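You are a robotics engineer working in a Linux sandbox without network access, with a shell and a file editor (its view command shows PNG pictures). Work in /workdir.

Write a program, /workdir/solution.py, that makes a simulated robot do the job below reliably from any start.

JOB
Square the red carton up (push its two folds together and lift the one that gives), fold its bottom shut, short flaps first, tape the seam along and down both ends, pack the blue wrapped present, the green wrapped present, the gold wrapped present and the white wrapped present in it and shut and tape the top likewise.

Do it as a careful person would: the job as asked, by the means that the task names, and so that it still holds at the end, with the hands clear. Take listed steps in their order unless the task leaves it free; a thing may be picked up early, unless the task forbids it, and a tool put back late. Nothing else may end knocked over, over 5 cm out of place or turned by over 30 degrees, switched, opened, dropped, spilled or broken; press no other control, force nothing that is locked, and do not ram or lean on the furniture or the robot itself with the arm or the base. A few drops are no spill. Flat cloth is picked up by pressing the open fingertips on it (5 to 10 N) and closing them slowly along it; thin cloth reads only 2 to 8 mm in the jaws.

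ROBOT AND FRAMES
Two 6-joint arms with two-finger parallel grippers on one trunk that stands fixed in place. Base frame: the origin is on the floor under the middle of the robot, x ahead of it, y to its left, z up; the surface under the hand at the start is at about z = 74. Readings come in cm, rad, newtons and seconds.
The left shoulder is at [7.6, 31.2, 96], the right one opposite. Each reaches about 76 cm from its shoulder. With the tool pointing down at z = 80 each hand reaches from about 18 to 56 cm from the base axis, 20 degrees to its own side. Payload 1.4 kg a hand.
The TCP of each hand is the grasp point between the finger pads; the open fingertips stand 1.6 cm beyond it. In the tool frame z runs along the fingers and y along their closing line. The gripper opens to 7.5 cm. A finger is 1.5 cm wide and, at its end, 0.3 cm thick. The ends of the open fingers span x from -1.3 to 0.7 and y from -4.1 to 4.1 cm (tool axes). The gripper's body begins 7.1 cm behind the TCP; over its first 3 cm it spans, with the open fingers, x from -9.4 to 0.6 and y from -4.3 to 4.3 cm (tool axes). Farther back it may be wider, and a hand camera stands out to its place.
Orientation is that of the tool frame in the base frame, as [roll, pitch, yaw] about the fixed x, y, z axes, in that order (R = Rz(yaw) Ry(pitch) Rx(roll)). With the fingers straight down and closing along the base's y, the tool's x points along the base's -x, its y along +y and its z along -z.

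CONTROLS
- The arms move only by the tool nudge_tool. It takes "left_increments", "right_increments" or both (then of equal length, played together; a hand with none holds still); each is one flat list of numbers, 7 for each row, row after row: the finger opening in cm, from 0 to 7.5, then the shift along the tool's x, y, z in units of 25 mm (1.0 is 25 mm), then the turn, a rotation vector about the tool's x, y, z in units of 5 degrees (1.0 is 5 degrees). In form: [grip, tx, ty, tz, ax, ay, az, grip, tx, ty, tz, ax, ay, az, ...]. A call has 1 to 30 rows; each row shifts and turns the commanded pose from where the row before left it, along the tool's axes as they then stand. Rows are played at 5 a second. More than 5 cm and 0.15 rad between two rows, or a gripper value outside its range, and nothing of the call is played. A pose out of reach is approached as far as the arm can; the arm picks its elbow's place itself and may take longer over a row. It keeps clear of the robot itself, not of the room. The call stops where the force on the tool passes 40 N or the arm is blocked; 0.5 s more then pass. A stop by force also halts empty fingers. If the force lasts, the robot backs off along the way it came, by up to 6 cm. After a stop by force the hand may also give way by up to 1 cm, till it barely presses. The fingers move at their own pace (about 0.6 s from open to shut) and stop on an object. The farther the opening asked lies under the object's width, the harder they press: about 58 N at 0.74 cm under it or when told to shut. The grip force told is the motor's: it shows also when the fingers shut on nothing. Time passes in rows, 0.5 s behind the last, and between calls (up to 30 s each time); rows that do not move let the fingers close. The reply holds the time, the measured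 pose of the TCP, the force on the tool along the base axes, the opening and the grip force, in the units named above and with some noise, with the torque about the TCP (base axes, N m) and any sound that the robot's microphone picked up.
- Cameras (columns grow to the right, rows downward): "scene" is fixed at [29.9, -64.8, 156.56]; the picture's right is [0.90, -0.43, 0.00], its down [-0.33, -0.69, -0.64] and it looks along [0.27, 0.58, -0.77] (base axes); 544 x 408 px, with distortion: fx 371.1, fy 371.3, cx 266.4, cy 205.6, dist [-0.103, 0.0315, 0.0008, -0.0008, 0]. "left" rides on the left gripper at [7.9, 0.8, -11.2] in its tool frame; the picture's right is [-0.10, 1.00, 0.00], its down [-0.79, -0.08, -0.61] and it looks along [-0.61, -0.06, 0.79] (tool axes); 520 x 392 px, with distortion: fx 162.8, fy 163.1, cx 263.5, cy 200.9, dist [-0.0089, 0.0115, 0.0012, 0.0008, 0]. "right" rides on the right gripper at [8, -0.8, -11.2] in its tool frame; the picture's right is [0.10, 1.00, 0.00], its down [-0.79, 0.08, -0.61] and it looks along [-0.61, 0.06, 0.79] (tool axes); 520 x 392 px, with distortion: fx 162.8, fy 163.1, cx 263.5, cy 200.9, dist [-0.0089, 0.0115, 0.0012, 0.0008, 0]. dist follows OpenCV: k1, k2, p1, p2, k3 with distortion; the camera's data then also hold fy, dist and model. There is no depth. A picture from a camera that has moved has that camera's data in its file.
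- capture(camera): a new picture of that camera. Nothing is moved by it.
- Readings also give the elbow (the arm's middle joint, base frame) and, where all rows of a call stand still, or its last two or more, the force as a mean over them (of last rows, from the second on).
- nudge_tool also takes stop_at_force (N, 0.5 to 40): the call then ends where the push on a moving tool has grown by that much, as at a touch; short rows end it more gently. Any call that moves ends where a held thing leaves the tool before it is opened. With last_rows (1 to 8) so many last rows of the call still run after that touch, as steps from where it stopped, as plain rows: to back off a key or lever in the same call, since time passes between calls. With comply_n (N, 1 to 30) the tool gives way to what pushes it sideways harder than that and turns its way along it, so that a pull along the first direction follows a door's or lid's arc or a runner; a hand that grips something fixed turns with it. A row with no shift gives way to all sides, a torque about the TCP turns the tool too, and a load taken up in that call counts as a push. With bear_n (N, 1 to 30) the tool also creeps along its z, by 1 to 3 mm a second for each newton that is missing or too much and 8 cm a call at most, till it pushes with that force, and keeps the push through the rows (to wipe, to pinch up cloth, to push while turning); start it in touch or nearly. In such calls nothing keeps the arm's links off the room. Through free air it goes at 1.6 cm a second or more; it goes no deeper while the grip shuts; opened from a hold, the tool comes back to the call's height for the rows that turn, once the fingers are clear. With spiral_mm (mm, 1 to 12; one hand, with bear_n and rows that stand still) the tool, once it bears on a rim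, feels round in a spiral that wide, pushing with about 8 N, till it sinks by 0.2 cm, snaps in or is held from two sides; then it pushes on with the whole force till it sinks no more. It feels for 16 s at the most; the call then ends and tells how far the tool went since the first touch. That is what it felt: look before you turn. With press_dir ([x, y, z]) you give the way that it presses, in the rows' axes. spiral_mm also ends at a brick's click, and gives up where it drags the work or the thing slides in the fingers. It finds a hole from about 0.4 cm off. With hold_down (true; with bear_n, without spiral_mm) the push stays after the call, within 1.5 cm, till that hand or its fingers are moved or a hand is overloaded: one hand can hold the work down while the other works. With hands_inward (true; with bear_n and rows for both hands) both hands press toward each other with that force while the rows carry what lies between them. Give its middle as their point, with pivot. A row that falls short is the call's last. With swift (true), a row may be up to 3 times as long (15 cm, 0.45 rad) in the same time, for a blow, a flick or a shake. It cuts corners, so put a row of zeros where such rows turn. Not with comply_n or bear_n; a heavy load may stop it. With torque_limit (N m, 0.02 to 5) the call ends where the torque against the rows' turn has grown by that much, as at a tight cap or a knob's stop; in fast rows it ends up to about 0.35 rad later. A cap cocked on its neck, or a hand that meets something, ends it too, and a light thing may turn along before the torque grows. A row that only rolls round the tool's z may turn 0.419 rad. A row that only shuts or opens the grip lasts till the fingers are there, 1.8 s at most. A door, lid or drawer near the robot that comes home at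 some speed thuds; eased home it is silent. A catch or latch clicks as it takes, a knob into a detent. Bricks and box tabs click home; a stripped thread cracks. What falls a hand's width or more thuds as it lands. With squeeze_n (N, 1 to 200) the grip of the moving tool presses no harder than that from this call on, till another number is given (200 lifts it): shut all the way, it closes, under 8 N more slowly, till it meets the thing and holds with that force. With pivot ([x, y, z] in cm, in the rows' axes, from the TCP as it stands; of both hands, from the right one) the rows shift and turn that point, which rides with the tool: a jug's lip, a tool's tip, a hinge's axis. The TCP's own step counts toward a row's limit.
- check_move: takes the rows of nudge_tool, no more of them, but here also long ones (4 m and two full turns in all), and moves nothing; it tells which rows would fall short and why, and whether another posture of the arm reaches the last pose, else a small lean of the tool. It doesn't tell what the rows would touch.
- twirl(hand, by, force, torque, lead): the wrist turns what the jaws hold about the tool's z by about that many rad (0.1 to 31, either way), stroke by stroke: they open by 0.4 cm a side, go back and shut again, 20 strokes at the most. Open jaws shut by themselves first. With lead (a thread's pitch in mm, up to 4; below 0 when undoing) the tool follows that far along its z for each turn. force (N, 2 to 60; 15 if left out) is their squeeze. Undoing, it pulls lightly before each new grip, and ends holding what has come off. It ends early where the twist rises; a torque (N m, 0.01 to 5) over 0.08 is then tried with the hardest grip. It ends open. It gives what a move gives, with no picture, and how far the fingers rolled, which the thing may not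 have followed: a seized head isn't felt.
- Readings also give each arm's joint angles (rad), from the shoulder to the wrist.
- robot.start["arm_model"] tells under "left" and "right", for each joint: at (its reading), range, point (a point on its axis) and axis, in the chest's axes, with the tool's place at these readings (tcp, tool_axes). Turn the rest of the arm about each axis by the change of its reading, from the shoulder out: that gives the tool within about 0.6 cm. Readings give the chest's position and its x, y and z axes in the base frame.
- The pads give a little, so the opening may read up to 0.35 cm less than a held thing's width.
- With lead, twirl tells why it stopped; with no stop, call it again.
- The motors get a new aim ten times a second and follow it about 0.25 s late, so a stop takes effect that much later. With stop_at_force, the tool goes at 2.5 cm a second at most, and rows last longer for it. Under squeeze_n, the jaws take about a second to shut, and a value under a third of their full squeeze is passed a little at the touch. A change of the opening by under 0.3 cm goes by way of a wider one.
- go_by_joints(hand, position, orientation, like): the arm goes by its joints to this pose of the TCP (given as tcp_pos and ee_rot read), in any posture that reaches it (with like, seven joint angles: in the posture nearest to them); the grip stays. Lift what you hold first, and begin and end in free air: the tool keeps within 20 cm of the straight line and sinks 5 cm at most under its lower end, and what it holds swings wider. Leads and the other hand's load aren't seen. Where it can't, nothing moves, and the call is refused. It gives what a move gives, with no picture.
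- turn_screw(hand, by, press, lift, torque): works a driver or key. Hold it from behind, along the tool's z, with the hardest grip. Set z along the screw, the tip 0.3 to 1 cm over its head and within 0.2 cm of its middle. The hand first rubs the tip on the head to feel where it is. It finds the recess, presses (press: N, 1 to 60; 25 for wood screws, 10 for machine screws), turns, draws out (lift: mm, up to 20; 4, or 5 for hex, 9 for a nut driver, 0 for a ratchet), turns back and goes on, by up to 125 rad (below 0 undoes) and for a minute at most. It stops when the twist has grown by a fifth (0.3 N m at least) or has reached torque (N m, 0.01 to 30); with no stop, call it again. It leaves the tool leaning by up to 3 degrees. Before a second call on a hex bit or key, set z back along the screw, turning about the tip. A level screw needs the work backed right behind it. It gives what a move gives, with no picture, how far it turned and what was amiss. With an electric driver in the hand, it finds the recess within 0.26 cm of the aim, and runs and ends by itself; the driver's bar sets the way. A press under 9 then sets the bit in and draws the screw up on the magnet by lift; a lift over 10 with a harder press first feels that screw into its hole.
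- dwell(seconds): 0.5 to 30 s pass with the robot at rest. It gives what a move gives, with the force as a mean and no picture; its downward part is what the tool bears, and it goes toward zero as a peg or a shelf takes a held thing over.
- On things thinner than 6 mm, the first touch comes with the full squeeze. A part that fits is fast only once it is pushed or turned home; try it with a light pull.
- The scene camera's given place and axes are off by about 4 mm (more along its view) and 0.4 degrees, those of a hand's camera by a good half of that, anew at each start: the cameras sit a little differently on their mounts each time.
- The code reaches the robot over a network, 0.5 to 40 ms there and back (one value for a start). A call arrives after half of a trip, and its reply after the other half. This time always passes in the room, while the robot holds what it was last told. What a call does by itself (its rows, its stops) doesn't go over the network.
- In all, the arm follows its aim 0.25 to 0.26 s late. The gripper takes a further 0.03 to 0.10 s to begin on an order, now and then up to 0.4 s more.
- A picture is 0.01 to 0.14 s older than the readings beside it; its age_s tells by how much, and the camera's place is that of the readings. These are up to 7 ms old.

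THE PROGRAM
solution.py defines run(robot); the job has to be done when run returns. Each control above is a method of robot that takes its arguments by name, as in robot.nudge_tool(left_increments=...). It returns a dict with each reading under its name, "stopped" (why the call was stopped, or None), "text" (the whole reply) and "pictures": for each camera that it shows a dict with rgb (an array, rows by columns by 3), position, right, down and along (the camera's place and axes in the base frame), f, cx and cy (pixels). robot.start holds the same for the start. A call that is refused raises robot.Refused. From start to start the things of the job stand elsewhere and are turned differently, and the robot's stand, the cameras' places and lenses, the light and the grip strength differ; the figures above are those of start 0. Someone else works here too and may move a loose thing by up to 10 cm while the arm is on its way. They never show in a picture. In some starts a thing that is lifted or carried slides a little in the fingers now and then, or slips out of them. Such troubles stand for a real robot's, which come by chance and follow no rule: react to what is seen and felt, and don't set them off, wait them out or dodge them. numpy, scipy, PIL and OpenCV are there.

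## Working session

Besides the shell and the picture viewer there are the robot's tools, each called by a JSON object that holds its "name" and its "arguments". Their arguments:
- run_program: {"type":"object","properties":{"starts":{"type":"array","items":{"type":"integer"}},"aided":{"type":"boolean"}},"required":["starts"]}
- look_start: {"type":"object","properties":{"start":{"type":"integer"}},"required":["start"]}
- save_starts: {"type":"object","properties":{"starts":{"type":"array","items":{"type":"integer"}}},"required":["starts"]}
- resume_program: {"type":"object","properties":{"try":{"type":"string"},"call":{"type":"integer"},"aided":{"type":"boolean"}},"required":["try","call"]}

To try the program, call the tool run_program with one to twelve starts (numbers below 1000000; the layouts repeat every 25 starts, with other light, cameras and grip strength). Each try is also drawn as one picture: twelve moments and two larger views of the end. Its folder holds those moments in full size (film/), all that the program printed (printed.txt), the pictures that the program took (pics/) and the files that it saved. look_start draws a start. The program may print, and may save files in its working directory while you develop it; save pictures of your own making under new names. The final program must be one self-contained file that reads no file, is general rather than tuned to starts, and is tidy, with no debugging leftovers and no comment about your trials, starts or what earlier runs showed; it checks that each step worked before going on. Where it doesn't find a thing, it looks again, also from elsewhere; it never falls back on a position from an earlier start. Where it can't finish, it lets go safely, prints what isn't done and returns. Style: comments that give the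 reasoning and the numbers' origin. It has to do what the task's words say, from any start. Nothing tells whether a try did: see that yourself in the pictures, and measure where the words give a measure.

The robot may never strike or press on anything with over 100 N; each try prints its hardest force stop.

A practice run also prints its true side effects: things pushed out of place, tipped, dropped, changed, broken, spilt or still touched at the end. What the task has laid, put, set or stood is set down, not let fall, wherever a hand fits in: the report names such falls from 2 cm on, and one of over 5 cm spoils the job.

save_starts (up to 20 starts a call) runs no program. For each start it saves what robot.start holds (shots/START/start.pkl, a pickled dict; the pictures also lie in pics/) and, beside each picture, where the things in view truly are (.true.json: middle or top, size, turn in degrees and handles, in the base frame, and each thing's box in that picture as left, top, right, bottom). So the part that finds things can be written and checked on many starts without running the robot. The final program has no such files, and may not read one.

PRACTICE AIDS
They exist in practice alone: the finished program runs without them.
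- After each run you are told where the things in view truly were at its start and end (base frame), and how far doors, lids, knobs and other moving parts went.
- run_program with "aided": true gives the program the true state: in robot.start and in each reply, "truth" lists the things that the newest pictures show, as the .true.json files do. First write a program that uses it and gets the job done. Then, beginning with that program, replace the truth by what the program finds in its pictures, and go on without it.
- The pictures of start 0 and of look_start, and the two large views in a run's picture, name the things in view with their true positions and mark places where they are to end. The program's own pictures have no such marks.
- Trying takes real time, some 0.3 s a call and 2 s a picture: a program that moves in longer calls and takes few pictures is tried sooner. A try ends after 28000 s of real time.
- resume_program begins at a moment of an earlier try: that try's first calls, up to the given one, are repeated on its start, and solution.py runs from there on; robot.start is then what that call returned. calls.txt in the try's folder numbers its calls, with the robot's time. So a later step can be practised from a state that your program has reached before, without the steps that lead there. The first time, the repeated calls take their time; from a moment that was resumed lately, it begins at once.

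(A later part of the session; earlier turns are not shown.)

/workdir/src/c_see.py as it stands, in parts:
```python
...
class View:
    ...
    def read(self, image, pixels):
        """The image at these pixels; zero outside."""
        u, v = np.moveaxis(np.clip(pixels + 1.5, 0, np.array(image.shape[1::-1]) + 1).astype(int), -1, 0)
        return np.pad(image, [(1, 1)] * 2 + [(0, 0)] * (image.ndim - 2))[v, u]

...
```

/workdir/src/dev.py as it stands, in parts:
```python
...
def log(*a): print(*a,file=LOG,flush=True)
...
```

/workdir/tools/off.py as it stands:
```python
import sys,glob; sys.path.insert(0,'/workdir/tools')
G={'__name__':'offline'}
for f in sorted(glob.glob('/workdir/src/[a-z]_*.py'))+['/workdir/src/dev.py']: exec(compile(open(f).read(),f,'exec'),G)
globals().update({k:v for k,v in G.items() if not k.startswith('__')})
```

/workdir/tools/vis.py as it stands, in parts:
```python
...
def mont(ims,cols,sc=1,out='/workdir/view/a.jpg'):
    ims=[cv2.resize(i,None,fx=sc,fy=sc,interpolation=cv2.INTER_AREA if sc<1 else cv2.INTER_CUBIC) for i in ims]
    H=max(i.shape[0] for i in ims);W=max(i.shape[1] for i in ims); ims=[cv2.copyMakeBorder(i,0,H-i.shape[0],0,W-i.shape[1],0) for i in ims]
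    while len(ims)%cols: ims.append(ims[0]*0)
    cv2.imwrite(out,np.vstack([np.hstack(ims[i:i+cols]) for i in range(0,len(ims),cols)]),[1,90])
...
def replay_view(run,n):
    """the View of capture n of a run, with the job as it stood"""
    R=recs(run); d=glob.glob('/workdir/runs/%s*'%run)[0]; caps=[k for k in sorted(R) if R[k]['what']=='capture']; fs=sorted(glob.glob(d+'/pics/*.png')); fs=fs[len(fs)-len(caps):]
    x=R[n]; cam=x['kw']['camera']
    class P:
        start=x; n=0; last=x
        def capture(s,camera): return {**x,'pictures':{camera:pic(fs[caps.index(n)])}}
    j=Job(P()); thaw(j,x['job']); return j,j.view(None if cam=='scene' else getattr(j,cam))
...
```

```bash
cd /workdir && cat src/h_pack.py src/i_run.py src/dev.py src/exp.py; cat tools/mk.sh tools/sum.sh tools/low.sh tools/logs.sh
```

```text
# ---------------------------------------------------------------- the presents
SQUEEZE = 20                              # N: holds a present, and does not crush it
MOVING_DIPS, PACKING_DIPS = range(40, 89, 4), range(48, 57, 4)
ZONE = np.hypot(LONG, SHORT) + 3          # the carton is swivelled within this radius


def hand_front(dip):
    """How far the hand's shadow reaches ahead of the TCP. With the camera it is 21 cm long, the carton 22."""
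    return np.maximum(9.4 * sin(dip) - 4.5 * cos(dip), 3.5)


def hold_ahead(name, dip):
    """How far ahead of its middle a present is held, so that it ends just within the hand's shadow."""
    return PRESENTS[name][0][0] / 2 + .6 - hand_front(dip)


def on_present(job, name, pose, turn, dip, above=0):
    """A hand across a present's width, 1 cm under its top. turn is 0 or 180, for the end from which it comes."""
    heading = pose[2] + turn
    R = aim(heading, dip)
    return job.spot(pose, PRESENTS[name][0][2] - 1 + above) + az(heading) * col(hold_ahead(name, dip)) + R @ TIP, R


def holds(job, arm, name, pose, options):
    """Rates ways (turn, dip) of taking a present at a pose."""
    return job.rate(arm, [on_present(job, name, pose, *options, above) for above in (0, 3, 7)], 6.4, (name, 'arm'), .6)


def best_hold(job, arm, name, dips):
    options = grid((0, 180), dips)
    score = holds(job, arm, name, job.places[name], options.T) - abs(options[:, 1] - 56) / 100
    return score.max(), options[score.argmax()]


def take_present(job, arm, name, dips):
    """Lifts a present, and returns the hand's dip."""
    for _ in job.until_still(name):
        score, way = best_hold(job, arm, name, dips)
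        log('   pick hold', name, arm.name, '%.2f' % score, way)
        if score < -.4:
            raise Trouble('the %s present cannot be reached' % name)
        job.travel(arm, *on_present(job, name, job.places[name], *way, 7), OPEN)
        job.spy(name, arm)
    pose, size = job.places[name], PRESENTS[name][0]
    way = best_hold(job, arm, name, way[1:])[1]
    job.travel(arm, *on_present(job, name, pose, *way, 6), OPEN)
    x = on_present(job, name, pose, *way)[0]
    arm.move(x + 3.5 * Z, step=1)
    # The jaws have 1 cm to spare on each side, so the way down makes up for the arm's lag.
    arm.move(x - .7 * (arm.point() - arm.aimed()) * [1, 1, 0], step=1)
    job.grasp(arm, name, size[1], squeeze_n=SQUEEZE)
    balls = job.spot(pose, 2) + grid(np.linspace(-1, 1, 4) * (size[0] / 2 - 1.5), (-1, 1), [0]) @ rot(Z, pose[2]).T
    arm.carry(np.c_[(balls - x) @ arm.R + TIP, [2] * 8])
    if not arm.shift(5 * Z, step=1.5):
        raise Trouble('the %s present was not lifted' % name)
    return way[1]


def packing_pose(job):
    """The carton lies along the right arm for packing."""
    return np.r_[job.work[:2], job.right.bearing(job.spot(job.work)) - 8]


def off_zone(job, name, poses):
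    """How far a present at each of these poses keeps from the place where the carton is worked on."""
    local = ((job.spot(job.work) - job.spot(poses.T))[:, None] @ rot(Z, poses[:, 2]))[:, 0, :2]
    return norm(np.maximum(abs(local) - np.array(PRESENTS[name][0][:2]) / 2, 0)) - ZONE


def free_place(job, arm, name, dip):
    """A place out of the carton's way where this hand can set a present down, at best one from where it can be packed."""
    poses = grid(np.arange(job.front + 4, 62, 1.5), np.arange(-6, job.side - 2, 1.5), range(-90, 91, 15))
    half = np.array(PRESENTS[name][0][:2]) / 2
    inside = np.minimum(poses[:, 0] - job.front - half @ abs(az(poses[:, 2])).T[:2], job.side - poses[:, 1] - half @ abs(az(poses[:, 2])).T[1::-1])
    room = np.min([footprint_room(job, poses, half, (name,)) - 1.5, off_zone(job, name, poses), inside], 0)
    poses, room = poses[room > -1], room[room > -1]
    if not len(poses):
        raise Trouble('there is no room for the %s present' % name)
    score = np.minimum(holds(job, arm, name, poses.T, (0, dip)), .4 + room / 3)
    with_carton = np.clip(beside_carton(job, lambda: holds(job, job.right, name, poses.T, (0, 52))), -.3, .6)
    score = np.minimum(score, .6) + with_carton * (score > 0) - norm(poses[:, :2] - job.places[name][:2]) / 150
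    log('   pick place', name, '%.2f' % score.max(), '%.2f' % with_carton[score.argmax()], poses[score.argmax()])
    return poses[score.argmax()]


def beside_carton(job, rating):
    """A rating with the carton where it will stand for packing."""
    now = job.things['carton']
    job.things['carton'] = [Carton([*packing_pose(job), 90] + [0] * 8, STANDING, job.table).bounds()]
    score = rating()
    job.things['carton'] = now
    return score


def graspable(job, name):
    return max(best_hold(job, arm, name, MOVING_DIPS)[0] for arm in (job.left, job.right)) > .1


def pull_in(job, name):
    """Hooks a fingertip over the far edge of a present that lies across the arm's way, and draws that end closer."""
    size, way = PRESENTS[name][0], 7

    def hook(arm, end, heading, dip, above=0, pulled=0):
        pose = job.places[name]
        bearing, across = arm.bearing(job.spot(pose)), az(pose[2] + 90)
        edge = job.spot(pose, size[2] - 1 + above) + across * np.sign(across @ az(bearing)) * size[1] / 2
        beyond = .8 + 1 / np.tan(np.radians(dip)) - pulled
        return edge + az(pose[2]) * col(end * (size[0] / 2 - 1.7)) + az(bearing + heading) * col(beyond), aim(bearing + heading, dip)

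    def merit(arm):
        drawn = np.c_[(job.spot(job.places[name]) - way / 2 * az(arm.bearing(job.spot(job.places[name])) + options[:, 1]))[:, :2],
                      np.full(len(options), job.places[name][2])]
        rating = job.rate(arm, [hook(arm, *options.T, *where) for where in ((4, 0), (0, 0), (0, way))], 0, (name, 'arm'), .6)
        # The end that is nearer already comes round soonest.
        nearer = -options[:, 0] * (az(job.places[name][2]) @ az(arm.bearing(job.spot(job.places[name]))))
        return (np.minimum(rating, .5) + np.minimum(footprint_room(job, drawn, np.array(size[:2]) / 2, (name,)), 0) / 8
                + nearer / 2 + options[:, 2] / 100 - abs(options[:, 1]) / 200)

    options = grid((-1, 1), range(-30, 31, 10), range(34, 67, 4))
    for _ in job.until_still(name):
        arm = max(job.left, job.right, key=lambda arm: merit(arm).max())
        option = options[merit(arm).argmax()]
        log('   pick hook', arm.name, '%.2f' % merit(arm).max(), option)
        job.park(job.other(arm))
        job.travel(arm, *hook(arm, *option, 6, 2), 0)
        job.spy(name, arm)
    job.move({arm: [hook(arm, *option, 3), hook(arm, *option)]}, 1)
    arm.move(*hook(arm, *option, 0, way), force=-Z, step=.8)
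    arm.shift(6 * Z, step=1.5)
    job.spy(name, arm)
    note(job, 'pulled', f1(job.places[name]), present_truth(job, name))


def move_present(job, name):
    for _ in range(4):
        if not graspable(job, name):
            pull_in(job, name)
    arm = max(job.left, job.right, key=lambda arm: best_hold(job, arm, name, MOVING_DIPS)[0] + .25 * arm.side)
    job.park(job.other(arm))
    dip = take_present(job, arm, name, MOVING_DIPS)
    held = arm.held
    arm.carry()
    pose = free_place(job, arm, name, dip)
    arm.carry(held)
    job.set_down(arm, pose, *on_present(job, name, pose, 0, dip))


def clear_table(job):
    """Moves the presents that lie in the carton's way, or that would be out of reach behind it."""
    def astray(name):
        return off_zone(job, name, job.places[name][None])[0] < -1.2 or beside_carton(job, lambda: max(
            best_hold(job, job.left, name, MOVING_DIPS)[0], best_hold(job, job.right, name, PACKING_DIPS)[0])) < 0

    # Those that can be grasped go first, which may free the others.
    for last in (False, False, True):
        for name in sorted(PRESENTS, key=lambda name: -job.places[name][1]):
            if astray(name) and (last or graspable(job, name)):
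                move_present(job, name)


def seen_inside(job, name):
    """Looks into the carton for a present, and strikes it off the table if it is there."""
    carton, spots = job.carton, grid(range(-8, 9), range(-6, 7), range(0, 180, 20))
    poses = np.c_[carton.at(spots[:, 0], spots[:, 1])[:, :2], carton.yaw + spots[:, 2]]
    pose, score = locate([job.view(job.right)], present_marks(name), poses, job.table + 2 * BOARD)
    log('   inside', name, f1(pose), '%.2f' % score)
    if score > .1:
        del job.places[name], job.things[name]
    return score > .1


def pack(job, name, side):
    """Sets a present down in the far half of the carton, at its left (side 1) or right wall.

    A finger is 2.5 cm thick above the present. The hand leans by 15 degrees, which takes that away from the wall
    and leaves room for a second present. The hand may brush the walls: the light carton then centres itself.
    """
    arm, size, lean = job.right, PRESENTS[name][0], 15
    for _ in range(2):
        if best_hold(job, arm, name, PACKING_DIPS)[0] < .15:
            move_present(job, name)
    job.park(job.left)
    dip = take_present(job, arm, name, PACKING_DIPS)
    floor = (size[2] - 1) * cos(lean) + size[1] / 2 * sin(lean) + 2 * BOARD + job.table - job.carton.rim[2]

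    def over(back, across, above):
        R = rot(az(job.carton.yaw), side * lean) @ aim(job.carton.yaw, dip)
        return job.carton.at(LONG - hand_front(dip) - back, side * across, above) + R @ TIP, R

    # First the present passes the far flap's edge, then the camera the near one's.
    way = [(1.2, 2.2, FLAP + 6.5), (1.2, 2.2, FLAP + 5), (1.2, 2.2, FLAP + 1.3), (-.3, 2.6, FLAP + .3),
           (-.3, 3.2, 4), (-.1, 3.9, 0), (-.1, 3.9, floor + 2), (-.1, 3.9, floor)]

    def lower():
        miss = O
        for k in range(1, len(way)):
            x, R = over(*way[k])
            arm.move(x - miss, R, step=1)
            note(job, 'down', f1((arm.point() - x) @ rot(Z, job.carton.yaw)), f1(arm.pushing()))
            if (arm.point() - x)[2] > 1.5:
                job.move({arm: [over(*point) for point in way[k - 1::-1]]}, 1.5)
                return False
            if k < 3:
                miss = miss + .6 * (arm.point() - x) * [1, 1, 0]
        return True

    for _ in range(3):
        for _ in job.until_still():
            job.travel(arm, *over(*way[0]))
            job.look(arm, shift=.7)
        if lower():
            break
    else:
        raise Trouble('the %s present does not go in' % name)
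    job.release(arm, size[1] + 1)
    job.note(name, job.places[name])
    job.move({arm: [over(.3, 3.2, floor + 3), over(.3, 2.5, 0), over(.3, 2.5, FLAP), over(.3, 2.5, FLAP + 6)]}, 1.5)
    note(job, 'packed', present_truth(job, name))
    if not seen_inside(job, name):
        raise Trouble('the %s present is not in the carton' % name)


# ---------------------------------------------------------------- the job

def stand_up(job):
    turn_over(job, X, STANDING, np.r_[job.work[:2] + [-1.5, 2], -98])


def face_work(job):
    swivel(job, job.work)


def face_work_upright(job):
    """The carton is now 8 cm lower, and hands that work level with its rim need more room before the robot's plate."""
    spare = job.things['leaflet'][0].distance(job.spot(job.work, 6)) - 20
    swivel(job, job.work + np.clip(min(44 - job.work[0], spare), 0, 3) * X)


def face_packing(job, by=0, *senses):
    swivel(job, packing_pose(job) + [0, 0, by], *senses)


def tip(job, stance):
    """The first quarter of the turn onto the taped bottom, or only the way to where the arms can make it."""
    turn_over(job, Y, stance, np.r_[job.work[:2] + [-.5, 2], -10])


def set_upright(job):
    turn_over(job, Y, rot(Y, 180), np.r_[job.work[:2] + [0, 1], -5], 2)
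    job.expect(job.carton.changed(upper=[0] * 4, lower=[90] * 4, stance=STANDING))


# What each step is called, and its actions with their arguments. Every action can be begun anew after a mishap.
STEPS = (
    ('finding the things', [(survey,)]),
    ('squaring the carton up', [(clear_table,), (square,), (stand_up,), (face_work,)]),
    ('folding the bottom shut', [(shut,)]),
    ('taping the bottom', [(turn_gun,), (tape,)]),
    ('turning the carton over', [(tip, STANDING), (tip, ON_SHORT_WALL), (set_upright,)]),
    ('packing the blue present', [(face_packing,), (pack, 'blue', -1)]),
    ('packing the green present', [(pack, 'green', 1)]),
    ('packing the gold present', [(face_packing, 90, 1), (face_packing, 0, 1), (pack, 'gold', 1)]),
    ('packing the white present', [(pack, 'white', -1)]),
    ('folding the top shut', [(face_work_upright,), (shut,)]),
    ('taping the top', [(tape,)]),
    ('putting the tape gun back', [(return_gun,), (Job.overlook,)]))


def let_go(job):
    """Takes the force off both hands, draws them out, and puts back what they hold."""
    job.things.pop('lane', None)
    hands = job.left, job.right
    for arm in hands:
        arm.at = TIP
        if arm.taken and arm.gap() < 1:
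            job.note(arm.taken[0], job.places[arm.taken[0]])
            arm.taken = None
            arm.carry()
    job.move({arm: [Aim(arm.point(), arm.pose()[1], arm.grip if arm.taken else np.clip(arm.gap() + 1.5, 2.5, OPEN))] for arm in hands},
             1, squeeze_n=200)
    ways = np.linspace(0, 1, 5)
    for arm in hands:
        if job.carton:
            job.things['carton'] = job.carton.boards()
        outs = unit(mix(Z, -arm.R[:, 2], col(ways)))
        room = [np.minimum(job.clearance(arm, inverse(arm.side, arm.p + by * outs, arm.R + 0 * outs[:, None])[0], arm.grip), 2)
                + 10 * np.minimum(arm.angles(arm.p + by * outs, arm.R + 0 * outs[:, None])[1], 0) for by in (3, 6, 9)]
        with contextlib.suppress(Trouble):
            arm.shift(9 * outs[np.argmax(np.sum(room, 0))], step=1.5)
    if job.carton:
        job.expect(job.carton)
    for arm in hands:
        if arm.taken:
            name, x, R = arm.taken
            job.set_down(arm, job.places[name], x, R)
    job.overlook()


def attempt(job, action, *arguments):
    """Does an action. After a mishap the robot lets go, looks at the carton anew and begins that action again."""
    for tried in range(4):
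        try:
            if tried:
                let_go(job)
                if job.work is not None:
                    job.look(job.left, job.right, shift=4, rack=10)
            return action(job, *arguments)
        except (Trouble, job.robot.Refused) as trouble:
            note(job, 'RETRY', trouble, where(trouble))
            if tried == 3:
                raise


def run(robot):
    job = Job(robot)
    for k, (name, actions) in enumerate(STEPS):
        try:
            for action in actions:
                attempt(job, *action)
        except (Trouble, robot.Refused) as trouble:
            print('Stopped while %s: %s. Not done: %s.' % (name, trouble, ', '.join(name for name, _ in STEPS[k:])))
            with contextlib.suppress(Trouble, robot.Refused):
                let_go(job)
            return
    print('The carton is packed and taped.')


# ---- development only
import pickle, os, copy, glob, time
np.set_printoptions(precision=2, suppress=True, linewidth=170)
LOG=open('log.txt','w') if __name__!='offline' else None
def log(*a): print(*a,file=LOG,flush=True)
def f1(v,d=1): return ','.join('%.*f'%(d,x) for x in v)
QUIET=[True]
def freeze(b):
    return copy.deepcopy(dict(job={k:v for k,v in b.__dict__.items() if k not in('robot','state','left','right')},arms={a.name:{k:v for k,v in a.__dict__.items() if k!='bot'} for a in (b.left,b.right)}))
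def plain(x):
    if isinstance(x,(Box,Carton,Errors)): return {'__c':type(x).__name__,**x.__dict__}
    if isinstance(x,dict): return {k:plain(v) for k,v in x.items()}
    if isinstance(x,list): return [plain(v) for v in x]
    return x
def fancy(x):
    if isinstance(x,dict) and '__c' in x: o=object.__new__(globals()[x['__c']]); o.__dict__.update({k:v for k,v in x.items() if k!='__c'}); return o
    if isinstance(x,dict): return {k:fancy(v) for k,v in x.items()}
    if isinstance(x,list): return [fancy(v) for v in x]
    return x
def thaw(b,d):
    for a in d['arms'].values(): a.setdefault('taken',None)
    d=fancy(d); b.__dict__.update(d['job'])
    for a in (b.left,b.right): a.__dict__.update(d['arms'][a.name])
class Tap:
    def __init__(s,r): s.r=r; s.start=r.start; s.Refused=r.Refused; s.n=0; s.rec=[]; s.bot=None; s.last=r.start; s.marks={}; s.T={}
    def __getattr__(s,k):
        def call(**kw):
            before=plain(freeze(s.bot)) if k=='capture' else None
            r=getattr(s.r,k)(**kw); s.n+=1; s.last={**s.last,**r}; b=s.bot
            s.rec.append({**{k:v for k,v in s.last.items() if k!='pictures'},'what':k,'kw':kw if k=='capture' else None,'n':s.n,'job':before})
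            extra=[l[:110] for l in r['text'].split('\n') if l and not l.startswith(('time_s','left_','right_','chest','taken','stops so')) and 'allow a turn' not in l]
            if extra: log('   !!',s.n,extra)
            if k=='nudge_tool' and not QUIET[0]:
                b.state=r
                log(s.n,' | '.join('%s %s e %s F %s g%.1f'%(a.name[0],f1(a.point()),f1(a.point()-a.aimed()),f1(a.pushing(),0),a.gap()) for a in (b.left,b.right) if a.name+'_increments' in kw),state(b))
            return r
        return call
    def dump(s): pickle.dump(s.rec,open('rec.pkl','wb')); pickle.dump(s.marks,open('marks.pkl','wb'))
def parts(b): return {t['name'][4:].replace('carton ',''):t for t in b.robot.last.get('truth',[]) if 'red carton' in t['name']}
def true_centre(b):
    T=parts(b)
    for p,q in (('carton','back wall'),('left wall','right wall'),('left wall','back wall')):
        if p in T and q in T and (q!='back wall' or p=='carton'): return (np.array(T[p]['centre'])+T[q]['centre'])/2
def state(b):
    T=parts(b); c=T.get('carton'); C=true_centre(b)
    if not T: return ''
    return 'T %s/%s r%s %s'%(f1(C) if C is not None else '-','%.0f'%c['yaw'] if c else '-','%.0f'%T['left wall']['now'] if 'left wall' in T else '-',' '.join('%s%.0f'%(''.join(w[0] for w in k.split()[:2]),t['now']) for k,t in sorted(T.items()) if 'flap' in k and abs(t['now'])>2.5))
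def note(b,*a): log(b.robot.n,*a,state(b))
def truth(b,name): return [t for t in b.robot.last.get('truth',[]) if t['name']==name]
def shot(b,c): return b.robot.capture(camera=c)['pictures'][c]
def _wrap():
    m,ch,nt=Job.match,Bot.choose,Job.note
    def match(s,views,guesses,doubt):
        t=time.process_time(); r=m(s,views,guesses,doubt); c=r[1]
        log(s.robot.n,'see %s/%.0f r%.0f f%s q%.2f'%(f1(c.centre),c.yaw,c.rack,f1(c.upper,0),r[0]),*['%s %s'%(v.arm.name[0],f1(e)) for v,e in zip(views,r[2][0].reshape(-1,6)) if v.arm],state(s),'%.0fs'%(time.process_time()-t) if time.process_time()-t>2 else ''); return r
    def choose(s,arm,options,poses,gap,ignore=(),cost=0,room=2.):
        sc=s.rate(arm,poses(*options.T),gap,ignore,room); k=np.argmax(sc-cost); log('   pick',sys._getframe(1+(os.getcwd()=='/tmp/dry')).f_code.co_name,arm.name,'%.2f'%sc[k],options[k]); return ch(s,arm,options,poses,gap,ignore,cost,room)
    Job.match,Bot.choose=match,choose
import sys
_wrap()
def run(robot):
    tap=Tap(robot); b=Job(tap); tap.bot=b; first=0
    if os.getcwd()=='/tmp/dry': robot.setup(b)
    elif RESUME:
        first=RESUME[1]; tap.n,d,_=pickle.load(open(glob.glob('/workdir/runs/%s*/marks.pkl'%RESUME[0])[0],'rb'))[first]; thaw(b,d)
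    names=[n for n,_ in PLAN]; first=getattr(robot,'first',first) if os.getcwd()=='/tmp/dry' else first
    try:
        for name,step in PLAN[names.index(first) if first else 0:]:
            tap.marks[name]=(tap.n,plain(freeze(b)),{k:v for k,v in b.state.items() if k!='pictures'}); log('==',name,tap.n,'t%.0f'%b.state['time_s']); step(b)
            if name==LAST: break
        else: name=None
        name=(names+['end'])[names.index(name)+1] if name else 'end'
        tap.marks[name]=(tap.n,plain(freeze(b)),{k:v for k,v in b.state.items() if k!='pictures'}); log('==',name,tap.n,'t%.0f'%b.state['time_s'])
    except (Trouble,robot.Refused) as e:
        log('TROUBLE',e); shot(b,'scene')
        if os.getcwd()=='/tmp/dry': raise
    finally: b.robot.dump()
def gun_truth(b): return ' '.join('T %s/%.0f t%s'%(f1(t['handles'][0]),t['yaw'],t['tilt']) for t in truth(b,'blue tape gun'))
def present_truth(b,n): return ' '.join('T %s/%.0f t%s'%(f1(t['centre']),t['yaw'],t['tilt']) for t in truth(b,'wrapped present') if t['size'][0]==PRESENTS[n][0][0])
def roller_truth(b):
    T=truth(b,'blue tape gun'); C=true_centre(b)
    if not T or C is None: return ''
    F=rot(Z,b.carton.yaw); return 'T h%.1f c%.1f C %s'%(((T[0]['handles'][0]-C)@F)[1],((T[0]['centre']-C)@F)[1],f1((C-b.carton.centre)@F))
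RESUME=None; LAST=None
NAMES='survey clear square turn1 swivel shut gun tape turn2a turn2 turn3 face blue green half1 half2 gold white swivel2 shut2 tape2 back clearhands'.split()
PLAN=list(zip(NAMES,[lambda b,a=a:attempt(b,*a) for _,A in STEPS for a in A]))
def where(e):
    import traceback
    return [f.name+str(f.lineno) for f in traceback.extract_tb(e.__traceback__)[1:]]
cd /workdir; cat src/[a-z]_*.py src/dev.py src/exp.py > solution.py; tools/dry.py "$@"; [ -z "$NOPICK" ] && grep -E 'pick|####|DRY' /tmp/dry/log.txt
#!/bin/bash
# sum.sh [run no] : last step reached and retries
cd /workdir; N=${1:-$(ls runs | tail -1 | cut -d_ -f1)}; for R in runs/${N}_*; do echo "#### $R $(grep '^==' $R/log.txt | tail -1)"; awk '/^==/{s=$2} /RETRY/{print "  ",s,$0}' $R/log.txt | sed "s/'//g; s/attempt[0-9]*, //; s/ [a-z]b90//g" | cut -c1-190 | head -${2:-5}; done
#!/bin/bash
# low.sh starts... : dry-runs in two processes, shows failures and low ratings
cd /workdir; cat src/[a-z]_*.py src/dev.py src/exp.py > solution.py
tools/dry.py "$@" 2>&1 | cut -c1-170
awk '/####/{printf "\n%s:",$2} /pick place/{printf " [%s>%s]",$3,$4} /pick hook /{printf " HOOK %s %s;",$3,$4} /pick hold /{if($5<0.3)printf " hold %s %s %s;",$3,$4,$5} /pick/&&$2!="hold"&&$2!="place"{if($4<0.25)printf " %s %s %s;",$2,$3,$4}' /tmp/dry/log.txt; echo
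#!/bin/bash
# logs.sh [grep pattern] : logs of the newest run_program call
cd /workdir; N=$(ls runs | tail -1 | cut -d_ -f1); for R in runs/${N}_*; do echo "#### $R"; cut -c1-200 $R/log.txt | grep -E "${1:-.}"; done
```

```bash
cd /workdir && cat tools/vis.py tools/fitview.py tools/calls.py tools/dry.py tools/dry_patch.py | cut -c1-220; grep -H -B6 -A1 'inside' runs/060_start10[028]/log.txt | cut -c1-200 | head -40
```

```text
import sys; sys.path.insert(0,'/workdir/tools')
from off import *; import off,json,glob,pickle,os
def pic(f):
    f=f[:-4] if f.endswith('.png') else f
    c=json.load(open(f+'.json')); c['rgb']=cv2.imread(f+'.png')[:,:,::-1]; return c
def recs(run): return {x['n']:x for x in pickle.load(open(glob.glob('/workdir/runs/%s*/rec.pkl'%run)[0],'rb'))}
def tpose(x,h): return np.array(x[h+'_tcp_pos']),Rotation.from_euler('xyz',x[h+'_ee_rot']).as_matrix()
def draw(v,solid,spacing=.6,border=None):
    im=v.rgb[:,:,::-1].astype(np.uint8).copy(); im[~v.open]=im[~v.open]//2+np.array([60,0,0],np.uint8)
    if border is not None:
        for p in border[0].round().astype(int): cv2.circle(im,tuple(map(int,p)),0,(255,255,0))
    for s in (solid if isinstance(solid,list) else [solid]):
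        m=edge_marks(s,spacing); on,_=outline(v,s,m)
        for p in v.project(marked(s,m[0][on],m[1][on])): cv2.circle(im,(int(p[0]+.5),int(p[1]+.5)),1,(0,255,0),-1)
    return im
def mont(ims,cols,sc=1,out='/workdir/view/a.jpg'):
    ims=[cv2.resize(i,None,fx=sc,fy=sc,interpolation=cv2.INTER_AREA if sc<1 else cv2.INTER_CUBIC) for i in ims]
    H=max(i.shape[0] for i in ims);W=max(i.shape[1] for i in ims); ims=[cv2.copyMakeBorder(i,0,H-i.shape[0],0,W-i.shape[1],0) for i in ims]
    while len(ims)%cols: ims.append(ims[0]*0)
    cv2.imwrite(out,np.vstack([np.hstack(ims[i:i+cols]) for i in range(0,len(ims),cols)]),[1,90])
def hand_mask(v,p,R,gap):
    """own gripper"""
    v.open&=~grow((abs(v.red)<.3)&(abs(v.blue)<.27)&(v.light<125)&(np.arange(v.red.shape[0])[:,None]>165),1)
def replay_view(run,n):
    """the View of capture n of a run, with the job as it stood"""
    R=recs(run); d=glob.glob('/workdir/runs/%s*'%run)[0]; caps=[k for k in sorted(R) if R[k]['what']=='capture']; fs=sorted(glob.glob(d+'/pics/*.png')); fs=fs[len(fs)-len(caps):]
    x=R[n]; cam=x['kw']['camera']
    class P:
        start=x; n=0; last=x
        def capture(s,camera): return {**x,'pictures':{camera:pic(fs[caps.index(n)])}}
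    j=Job(P()); thaw(j,x['job']); return j,j.view(None if cam=='scene' else getattr(j,cam))
off.G['log']=lambda *a:None
#!/usr/bin/env python3
"""fitview.py run n... : the views with the expected (or, with F=1, the next known) outline"""
import sys; sys.path.insert(0,'/workdir/tools')
from vis import *
run=sys.argv[1]; ims=[]
for group in sys.argv[2:]:
    ns=[int(n) for n in group.split(',')]; js=[replay_view(run,n) for n in ns]; j=js[0][0]; vs=[v for _,v in js]
    for v in vs: j.hide_things(v)
    share,c,e=j.match(vs,[j.carton],np.r_[1,1,3,3,[4]*4,np.zeros(4)]); print(ns,'%.2f'%share,c.numbers)
    ims+=[draw(v,c.solid,border=v.border(v.carton_mask())) for v in vs]
mont(ims,2,float(os.environ.get('S',1)))
import sys; sys.path.insert(0,'/workdir/tools')
from vis import *
run,a,b=sys.argv[1],int(sys.argv[2]),int(sys.argv[3])
R=recs(run)
class B: pass
for n in range(a,b+1):
    if n not in R: continue
    x=R[n]; o=B(); o.robot=B(); o.robot.last=x
    s=[]
    for h in('left','right'):
        p,Q=tpose(x,h); s.append('%s %s g%.1f'%(h[0],f1(p+Q@TIP),x[h+'_finger_gap']))
    print(n,x['what'][:3],'t%.0f'%x['time_s'],*s,state(o))
#!/usr/bin/env python3
"""dry.py [survey number] : plays solution.py on ideal arms; pictures show what is expected"""
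import sys,os,pickle,numpy as np,glob,time
sys.path.insert(0,'/workdir/tools'); from scipy.spatial.transform import Rotation as Rot
os.makedirs('/tmp/dry',exist_ok=True); os.chdir('/tmp/dry')
M={'__name__':'dry'}; exec(compile(open('/workdir/solution.py').read(),'/workdir/solution.py','exec'),M)
Job=M['Job']
def look(s,*arms,guesses=(),**k): return [None]*(len(arms)+1)
Job.look=look; Job.find=lambda s,*a,**k:True; Job.view=lambda s,a=None:None
exec(open('/workdir/tools/dry_patch.py').read(),M)
class Fake:
    Refused=RuntimeError
    def __init__(s,d,state,first):
        s.d,s.first=d,first; s.start=dict(state,text='',stopped=None); s.start.pop('truth',None); s.r=dict(s.start); s.r['time_s']=0
    def setup(s,b): s.bot=b; M['thaw'](b,s.d)
    def capture(s,camera): return dict(s.r,pictures={camera:{}})
    def dwell(s,seconds): return s.r
    def nudge_tool(s,**k):
        s.r=dict(s.r)
        for a in (s.bot.left,s.bot.right):
            h=a.name
            if h+'_increments' not in k: continue
            p,R=M['forward'](a.side,a.angles(a.p,a.R)[0])[:2]; s.r.update({h+'_tcp_pos':p,h+'_ee_rot':Rot.from_matrix(R).as_euler('xyz'),h+'_finger_gap':max(a.grip,getattr(a,'dry_gap',0))})
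        s.r['time_s']+=.5+.2*len(list(k.values())[0])/7
        return s.r
def one(f):
    try: t0=time.time(); M['run'](f); print('dry ok sim %.0f cpu %.1f'%(f.r['time_s'],time.time()-t0))
    except Exception as e:
        import traceback; print(''.join('  line %d %s\n'%(f.lineno,f.line[:140]) for f in traceback.extract_tb(e.__traceback__) if f.filename.endswith('solution.py') and f.name not in('<lambda>','play','row','move','shif
if len(sys.argv)>1:
    for k in sys.argv[1:]:
        M['log']('#### ',k); print(k,end=' ')
        if k.isdigit(): one(Fake(*pickle.load(open('/workdir/view/surveys.pkl','rb'))[int(k)],'clear'))
        else:
            run,step=k.split(':'); n,d,st=pickle.load(open(glob.glob('/workdir/runs/%s*/marks.pkl'%run)[0],'rb'))[step]; one(Fake(d,st,step))
elif M['RESUME']:
    run,step=M['RESUME']; n,d,st=pickle.load(open(glob.glob('/workdir/runs/%s*/marks.pkl'%run)[0],'rb'))[step]; print('resume at call',n); one(Fake(d,st,step))
_route=Bot.route
def why(s,arm,q,gap):
    c,r=arm.balls(q,gap); out=[('table',c[:,2]-s.table-r)]+[(k,b.distance(c)-r) for k,bs in {**s.things,'stand':STAND}.items() for b in bs]
    o=s.other(arm); out+=[('arm%d'%i,norm(c-a)-b-r) for i,(a,b) in enumerate(zip(*o.balls(o.joints(),o.grip)))]
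    k,d=min(out,key=lambda x:x[1].min()); return '%s/ball%d %.1f'%(k,d.argmin(),d.min())
def route(s,arm,goal,gap):
    try: return _route(s,arm,goal,gap)
    except Trouble: log('DRY route',[why(s,arm,mix(arm.joints(),goal,t),gap) for t in (0,.2,.4,.6,.7,.8,.9,1)]); raise
Bot.route=route
_choose=Bot.choose
def choose(s,arm,options,poses,gap,ignore=(),cost=0,room=2.):
    sc=s.rate(arm,poses(*options.T),gap,ignore,room); k=np.argmax(sc-cost)
    if sc[k]<.4:
        T=s.things; s.things={a:b for a,b in T.items() if a not in ignore}
        log('DRY why',*['[m%.2f %s]'%(m,why(s,arm,q,gap)) for q,m in [arm.angles(x-R@arm.at,R) for x,R,*_ in poses(*options[k])]]); s.things=T
    return _choose(s,arm,options,poses,gap,ignore,cost,room)
Bot.choose=choose
_spy=lambda s,name,arm: setattr(arm,'dry_gap',2.1 if name=='gun' else PRESENTS[name][0][1])
Job.spy=_spy
_go=Roller.go
def go(s,along,above,slope,*a,**k):
    x,z=_go(s,along,above,slope,*a,**k); s.job.heard='snap' if 49<slope<73 and above<0 else 'rip'
    return (x-1.5 if above>1 and x>12 and slope==74 else x),(z-1.5 if along<-11 and z>0 else z)
Roller.go=go
_pull=pull_in
def pull_in(job,name):
    _pull(job,name); p=job.places[name]; a=job.left if p[1]>0 else job.right; b=a.bearing(job.spot(p)); job.note(name,np.r_[p[:2]-4*az(b)[:2],b+wrap(p[2]-b,180)*.5])
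def attempt(job,action,*a): return action(job,*a)
def check_tape(job): job.overlook()
def seen_inside(job,name): del job.places[name], job.things[name]; return True
_release=Job.release
def release(s,arm,gap): _release(s,arm,gap); arm.dry_gap=0
Job.release=release
runs/060_start100/log.txt-362 down -0.3,-0.1,-0.7 0.4,-0.1,0.7 T 41.2,-12.4,79.2/17 r91 bb90 fb90 rb90
runs/060_start100/log.txt-363 down -0.1,0.0,-0.2 1.6,-0.1,-0.9 T 41.2,-12.4,79.2/17 r91 bb90 fb90 rb90
runs/060_start100/log.txt-364 down -0.0,-0.0,-0.3 1.0,-0.2,-0.3 T 41.2,-12.4,79.2/17 r91 bb90 fb90 rb90
runs/060_start100/log.txt-365 down 0.0,0.0,-0.3 0.9,-0.1,-0.2 T 41.2,-12.4,79.2/17 r91 bb90 fb90 rb90
runs/060_start100/log.txt-366 down 0.0,0.1,-0.2 1.7,-0.1,-1.0 T 41.2,-12.4,79.2/17 r91 bb90 fb90 rb90
runs/060_start100/log.txt-369 packed T 46.0,-15.1,76.6/20 t0 T 41.2,-12.4,79.2/17 r91 bb90 fb90 rb90
runs/060_start100/log.txt:   inside blue 40.0,-12.0,137.7 0.01
runs/060_start100/log.txt-370 RETRY the blue present is not in the carton ['pack1968'] T 41.2,-12.4,79.2/17 r91 bb90 fb90 rb90
--
runs/060_start102/log.txt-315 down -0.3,-0.0,-0.9 -0.1,0.0,1.3 T 41.9,-12.8,79.2/16 r91 bb90 fb90 rb90
runs/060_start102/log.txt-316 down -0.1,0.1,-0.8 -0.6,-0.2,1.9 T 41.9,-12.8,79.2/16 r91 bb90 fb90 rb90
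runs/060_start102/log.txt-317 down -0.1,0.1,-0.6 0.5,-0.1,0.7 T 41.9,-12.8,79.2/16 r91 bb90 fb90 rb90
runs/060_start102/log.txt-318 down -0.3,0.2,-0.7 -0.1,-0.1,1.0 T 41.9,-12.8,79.2/16 r91 bb90 fb90 rb90
runs/060_start102/log.txt-319 down 0.0,0.0,-0.4 -0.1,-0.2,0.6 T 42.0,-12.8,79.2/17 r91 bb90 fb90 rb90
runs/060_start102/log.txt-322 packed T 47.4,-15.7,76.6/23 t0 T 42.1,-13.2,79.2/16 r91 bb90 fb90 rb90
runs/060_start102/log.txt:   inside blue 43.6,-17.3,158.7 0.02
runs/060_start102/log.txt-323 RETRY the blue present is not in the carton ['pack1968'] T 42.1,-13.2,79.2/16 r91 bb90 fb90 rb90
--
runs/060_start108/log.txt-319 down -0.4,0.1,-0.9 -0.4,0.2,1.8 T 41.8,-13.2,79.2/16 r91 bb90 fb90 rb90
runs/060_start108/log.txt-320 down -0.1,-0.1,-0.4 0.8,0.1,0.5 T 41.8,-13.2,79.2/16 r- bb90 fb90 lb90 rb90
runs/060_start108/log.txt-321 down 0.0,-0.1,-0.5 -0.2,0.1,1.3 T 41.8,-13.2,79.2/16 r- bb90 fb90 lb90 rb90
runs/060_start108/log.txt-322 down -0.0,0.0,-0.3 0.8,0.1,0.3 T 41.8,-13.2,79.2/16 r91 bb90 fb90 lb90 rb90
runs/060_start108/log.txt-323 down -0.2,0.0,-0.3 0.9,-0.0,-0.0 T 41.8,-13.2,79.2/16 r91 bb90 fb90 lb90 rb90
runs/060_start108/log.txt-326 packed T 46.4,-16.3,76.6/20 t0 T 41.9,-13.4,79.2/16 r91 bb90 fb90 rb90
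runs/060_start108/log.txt:   inside blue 40.4,-17.7,186.6 0.08
runs/060_start108/log.txt-327 RETRY the blue present is not in the carton ['pack1968'] T 41.9,-13.4,79.2/16 r91 bb90 fb90 lb90 rb90
```

```bash
cd /workdir && cat > tools/ins.py <<'EOF'
import sys; sys.path.insert(0,'/workdir/tools')
from vis import *
ims=[]
for run,n in (('060_start100',370),('060_start102',323),('060_start108',327),('060_start104',None),('060_start106',None),('060_start110',None)):
    if n is None:
        L=open(glob.glob('/workdir/runs/%s*/log.txt'%run)[0]).read().splitlines(); n=int([l for l in L if 'not in the carton' in l][0].split()[0])
    j,v=replay_view(run,n); im=v.rgb[:,:,::-1].astype(np.uint8).copy(); im[~v.open]=im[~v.open]//2+np.array([60,0,0],np.uint8); ims.append(im); print(run,n)
mont(ims,3,1)
EOF
python3 tools/ins.py
```

```text
060_start100 370
060_start102 323
060_start108 327
060_start104 332
060_start106 415
060_start110 314
```

View /workdir/view/a.jpg

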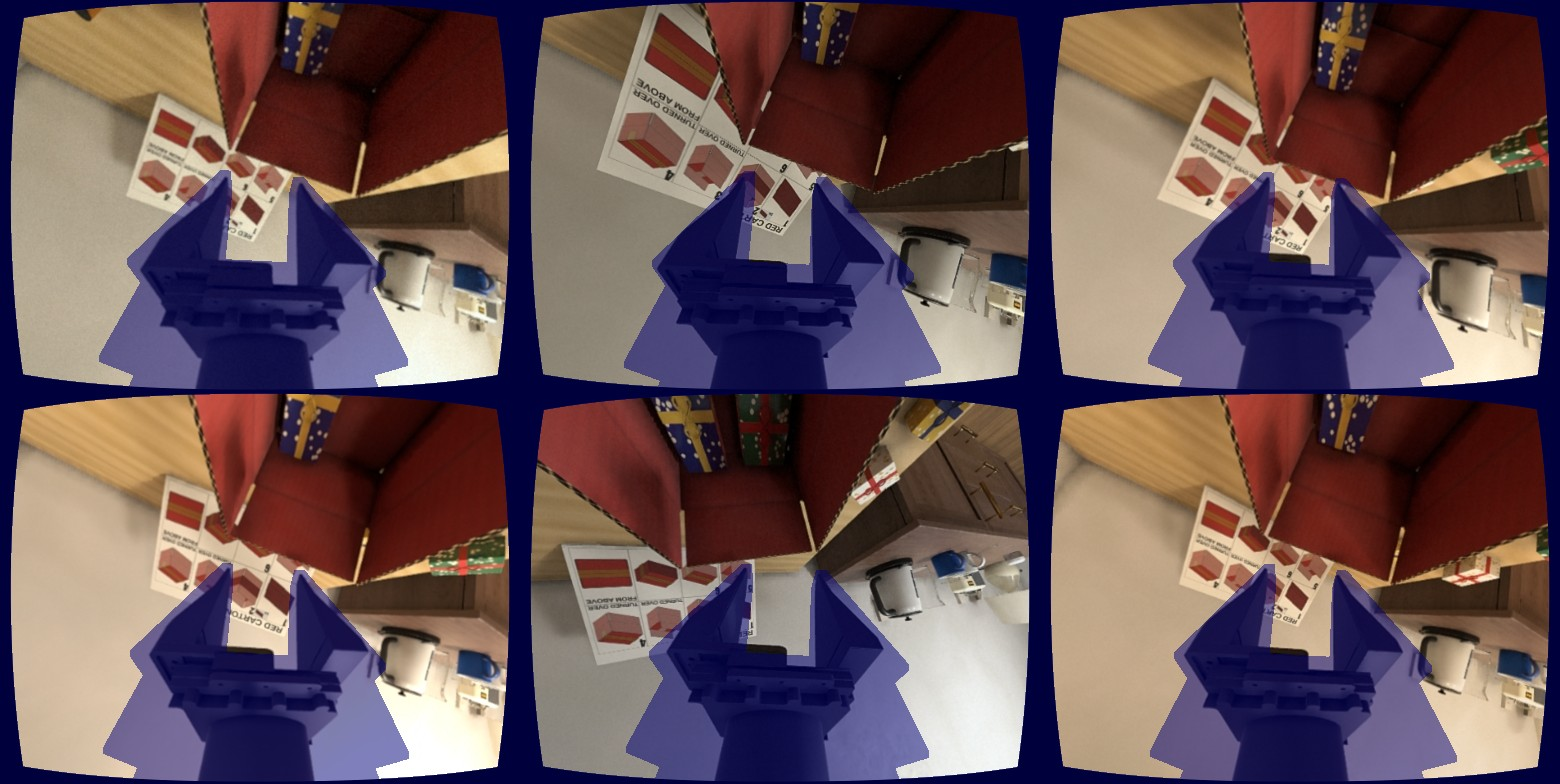

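```bash
cd /workdir && ls runs/060_start101 | head -20; awk '/^== gun/{p=1} p' runs/060_start101/log.txt | cut -c1-210 | head -90
```

```text
calls.txt
film
film.png
log.txt
marks.pkl
pics
printed.txt
rec.pkl
solution.py
== gun 159 t319
   pick fetching right 1.00 [30.]
   pick gun_stand right 1.00 [ 38.49 -64.    30.  ]
   pick take_gun right 1.00 [0.]
165 took gun gap 2.19 50.0,-59.4,-3.6 T 50.1,-58.9,76.9/-4 t0 T -/148 r- bb53 fb55 rb88
== tape 171 t338
   pick take_gun right 1.00 [0.]
177 took gun gap 2.19 38.6,-64.1,28.8 T 38.6,-64.0,76.9/30 t0 T -/148 r- bb53 fb54 rb87
   pick flatten left 1.00 [-30.  60.]
183 see 39.9,-12.3,87.0/-32 r89 f54,85,53,85 q0.52 l -0.2,-0.3,0.5,-1.3,-1.5,-1.9 T 39.5,-12.4,87.1/148 r90 bb53 fb53 lb87 rb87 
184 flatten -7.7,0.0,5.0 0.0,0.5,0.5 T 39.5,-12.4,87.1/148 r90 bb53 fb53 lb87 rb87
185 flatten -7.7,-0.1,3.9 0.6,-0.9,-3.2 T 39.5,-12.4,87.1/148 r90 bb55 fb58 lb88 rb88
186 flatten -7.7,-0.5,1.9 0.2,0.3,-5.8 T 39.6,-12.2,87.1/148 r90 bb70 fb78 lb89 rb89
187 flatten -7.9,-0.2,0.6 0.3,-0.4,-12.5 T 39.6,-12.1,87.1/147 r92 bb87 fb90 lb90 rb90
188 flatten -7.9,-0.0,0.5 0.3,-0.7,-16.9 T 39.6,-12.1,87.1/147 r92 bb87 fb90 lb90 rb90
190 see 40.0,-11.9,87.0/-33 r92 f90,90,90,90 q0.82 l -0.2,-0.5,0.6,-1.7,-1.6,-2.0 T 39.6,-12.1,87.1/147 r92 bb87 fb90 lb90 rb90 
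191 aim 14.8 2.0 g74 at 14.7,-0.0,1.8 F 0.4,-0.3,0.6 T h0.8 c0.6 C -0.2,-0.4,0.0
192 aim 14.8 -5.0 g74 at 14.7,-0.1,-4.8 F 0.6,0.8,-1.0 T h0.7 c0.7 C -0.2,-0.4,0.0
193 aim 12.6 -5.0 g74 at 12.5,0.1,-5.0 F -1.1,-0.3,-0.3 T h0.7 c0.7 C -0.2,-0.4,0.0
   !! 194 ['heard: rip']
194 aim 12.5 -5.0 g74 at 12.3,0.1,-5.1 F -3.1,-0.5,0.2 T h0.8 c0.7 C -0.2,-0.4,0.0
195 aim 12.3 -5.0 g74 at 12.2,0.1,-4.9 F -5.0,-0.3,-0.2 T h0.7 c0.6 C -0.2,-0.4,0.0
196 aim 12.2 -3.8 g74 at 12.2,-0.1,-4.2 F -5.6,-1.7,1.5 T h0.6 c0.5 C -0.2,-0.4,0.0
   !! 197 ['heard: rip']
197 aim 12.2 -2.6 g74 at 12.2,-0.1,-3.0 F -5.5,-1.4,1.3 T h0.6 c0.5 C -0.2,-0.4,0.0
   !! 198 ['heard: rip']
198 aim 12.2 -1.4 g74 at 12.2,-0.2,-1.8 F -5.5,-1.0,1.1 T h0.6 c0.5 C -0.2,-0.4,0.1
199 aim 12.2 -1.0 g74 at 12.4,-0.2,-1.3 F -2.7,-1.1,1.0 T h0.5 c0.5 C -0.2,-0.4,0.0
200 aim 12.4 -0.4 g74 at 12.4,-0.0,-0.3 F -1.6,0.6,-0.6 T h0.6 c0.5 C -0.2,-0.4,0.0
201 aim 12.4 0.0 g74 at 12.3,0.0,0.0 F -1.6,0.3,-0.6 T h0.7 c0.6 C -0.2,-0.4,0.0
202 aim 12.4 0.4 g74 at 12.0,-0.0,0.3 F -1.5,0.4,-0.6 T h0.7 c0.7 C -0.2,-0.4,0.0
203 aim 12.4 0.8 g74 at 12.0,-0.1,0.7 F -1.4,0.5,-0.5 T h0.7 c0.6 C -0.2,-0.4,0.0
204 aim 12.4 1.2 g74 at 11.7,0.0,1.0 F -1.3,0.5,-0.6 T h0.8 c0.6 C -0.2,-0.4,0.0
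205 aim 12.4 1.6 g74 at 11.2,0.0,1.4 F -0.9,0.6,-0.9 T h0.8 c0.6 C -0.2,-0.4,0.0
206 aim 11.2 1.2 g74 at 11.4,-0.1,1.1 F 0.2,0.4,-3.1 T h0.7 c0.6 C -0.2,-0.3,0.0
   !! 207 ['heard: rip']
207 aim 11.2 1.1 g74 at 12.2,-1.0,-0.1 F -1.9,0.3,-3.6 T h0.6 c0.1 C -0.2,-0.3,0.0
208 aim 9.0 -0.1 g74 at 12.4,-1.5,-1.9 F -4.1,0.1,-1.5 T h0.9 c-0.2 C -0.2,-0.3,0.0
   !! 209 ['heard: rip']
209 aim 7.5 -1.9 g74 at 12.3,-0.7,-3.0 F -5.4,-0.1,-1.0 T h1.6 c0.6 C -0.2,-0.3,0.0
210 aim 6.0 -3.0 g74 at 12.3,-0.6,-3.3 F -6.4,-0.3,-1.2 T h1.5 c0.5 C -0.2,-0.3,0.0
   !! 212 ['heard: snap']
   pick hold_aside left 0.89 [ -5. -80.  46.]
215 aim 3.5 -3.3 g66 at 4.3,-2.3,-6.8 F -2.8,0.6,-1.7 T h2.7 c1.2 C -9.0,-1.6,0.0
216 aim 1.0 -6.8 g62 at 5.2,-1.7,-6.9 F -1.5,5.2,-9.7 T h2.5 c1.1 C -9.0,-1.6,0.0
217 aim -1.5 -6.9 g57 at 4.1,-2.2,-6.5 F -3.5,3.3,-8.0 T h2.3 c0.6 C -10.8,-1.5,0.0
218 aim -4.0 -6.5 g53 at 3.2,-3.1,-4.6 F -1.4,6.1,-12.7 T h2.2 c0.2 C -10.9,-1.6,0.0
219 aim -6.5 -4.6 g48 at 0.9,-3.6,-2.3 F -3.0,4.8,-11.7 T h2.2 c0.1 C -11.1,-1.6,0.0
   !! 220 ['heard: rip']
220 aim -9.0 -2.3 g44 at -0.6,-5.8,-0.5 F -12.4,0.4,-5.1 T h1.8 c-0.3 C -11.3,-1.7,0.0
   !! 221 ['heard: rip']
221 aim -9.8 -0.5 g42 at -7.9,0.9,0.9 F -2.5,-1.0,-3.4 T h3.2 c3.0 C -11.3,-1.6,0.1
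222 aim -10.3 -0.5 g42 at -9.1,1.1,0.9 F -2.6,-2.1,-2.9 T h2.9 c2.9 C -11.3,-1.6,0.1
223 aim -10.8 -0.5 g42 at -10.0,0.9,0.9 F -2.2,-2.5,-2.9 T h2.4 c2.5 C -11.3,-1.6,0.1
224 aim -11.3 -0.5 g42 at -10.7,0.4,0.9 F -1.8,-2.1,-3.0 T h1.8 c2.0 C -11.3,-1.6,0.1
225 aim -11.8 -0.5 g42 at -11.2,0.2,0.9 F -2.2,-2.7,-2.7 T h1.6 c1.7 C -11.3,-1.6,0.1
226 aim -12.3 -0.5 g42 at -11.5,-0.1,0.9 F -2.4,-2.9,-2.9 T h1.3 c1.5 C -11.3,-1.6,0.1
227 aim -12.8 -0.5 g42 at -11.8,-0.2,0.9 F -2.1,-2.2,-3.5 T h1.4 c1.4 C -11.3,-1.6,0.1
228 aim -13.3 -0.5 g42 at -12.2,-0.3,0.9 F -2.0,-1.8,-3.9 T h1.4 c1.4 C -11.3,-1.6,0.0
229 aim -13.8 -0.5 g42 at -12.5,-0.2,0.9 F -2.4,-2.2,-3.7 T h1.6 c1.6 C -11.3,-1.6,0.0
230 aim -14.3 -0.5 g42 at -13.0,-0.1,0.9 F -2.2,-1.9,-3.5 T h1.8 c1.7 C -11.3,-1.6,0.0
231 aim -14.8 -0.5 g42 at -13.4,-0.1,0.9 F -2.5,-2.3,-3.2 T h1.9 c1.8 C -11.3,-1.6,0.0
231 RETRY the roller did not find the near edge ['tape1738', 'run_tape1694'] T 29.6,-7.2,87.1/140 r92 bb90 fb90 lb90 rb90
   !! 234 ['heard: snap']
245 see 29.9,-7.1,87.0/-41 r92 f90,90,90,90 q0.76 l 0.1,-0.4,0.5,-1.0,-1.5,-1.9 r 0.1,-0.5,-0.3,-1.1,0.2,3.5 T 29.7,-7.2,87.1/140 r92 bb90 fb90 lb90 rb90 
   pick take_gun right 0.97 [0.]
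251 took gun gap 2.19 38.9,-64.5,28.5 T 38.8,-64.3,76.9/29 t0 T 29.7,-7.2,87.1/140 r- bb90 fb90 rb90
   pick flatten left 1.00 [-30.  60.]
256 see 29.9,-7.1,87.1/-41 r92 f90,90,90,90 q0.79 l -0.3,-0.2,0.4,-1.2,-1.5,-1.9 T 29.7,-7.2,87.1/140 r- bb90 fb90 rb90 
257 flatten -7.6,-0.2,2.2 0.0,-0.9,-1.0 T 29.7,-7.2,87.1/140 r- bb90 fb90 rb90
258 flatten -7.7,-0.1,0.7 0.7,-2.5,-5.3 T 29.7,-7.3,87.1/140 r- bb90 fb90 rb90
259 flatten -7.7,0.0,0.6 0.4,-1.9,-9.5 T 29.7,-7.3,87.1/140 r- bb90 fb90 rb90
260 flatten -7.4,0.8,0.3 -1.9,-0.3,-11.0 T 29.6,-7.4,87.1/140 r- bb90 fb90 rb90
261 flatten -7.5,0.9,0.2 -1.5,-1.0,-16.0 T 29.6,-7.4,87.1/140 r- bb90 fb90 rb90
263 see 29.9,-7.1,87.0/-41 r91 f90,90,90,90 q0.72 l -0.2,-0.5,0.5,-1.8,-1.5,-1.9 T 29.6,-7.4,87.1/140 r- bb90 fb90 rb90 
264 aim 14.8 2.0 g74 at 14.6,-0.0,1.9 F 0.4,-0.5,0.5 T h0.7 c0.5 C -0.0,-0.3,0.0
265 aim 14.8 -5.0 g74 at 14.7,-0.0,-4.8 F 0.5,1.5,-1.7 T h0.5 c0.4 C -0.0,-0.3,0.0
   !! 266 ['heard: rip']
266 aim 12.6 -5.0 g74 at 12.7,0.1,-4.8 F -0.9,0.7,-1.1 T h0.6 c0.5 C -0.0,-0.3,0.0
267 aim 12.7 -5.0 g74 at 12.5,0.1,-4.8 F -2.9,0.5,-0.9 T h0.6 c0.5 C -0.0,-0.3,0.0
268 aim 12.5 -5.0 g74 at 12.4,0.1,-4.8 F -4.9,0.2,-0.7 T h0.5 c0.4 C -0.1,-0.3,0.1
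   !! 269 ['heard: rip']
269 aim 12.4 -3.8 g74 at 12.4,-0.1,-4.0 F -5.3,-1.4,1.2 T h0.4 c0.3 C -0.1,-0.3,0.1
270 aim 12.4 -2.6 g74 at 12.4,-0.1,-2.8 F -5.4,-1.4,1.5 T h0.5 c0.3 C -0.1,-0.3,0.1
   !! 271 ['heard: rip']
271 aim 12.4 -1.4 g74 at 12.4,-0.1,-1.6 F -5.3,-0.7,0.8 T h0.5 c0.3 C -0.1,-0.3,0.1
272 aim 12.4 -1.0 g74 at 12.5,0.0,-1.1 F -2.5,-0.8,0.7 T h0.5 c0.4 C -0.1,-0.3,0.1
273 aim 12.5 -0.4 g74 at 12.5,0.2,-0.3 F -1.7,-0.2,-0.1 T h0.5 c0.5 C -0.1,-0.3,0.1
274 aim 12.5 0.0 g74 at 12.2,0.3,0.3 F -1.4,-0.4,-0.1 T h0.6 c0.5 C -0.1,-0.3,0.1
275 aim 12.5 0.4 g74 at 12.0,0.2,0.4 F -1.5,-1.5,0.9 T h0.4 c0.5 C -0.1,-0.3,0.1
```

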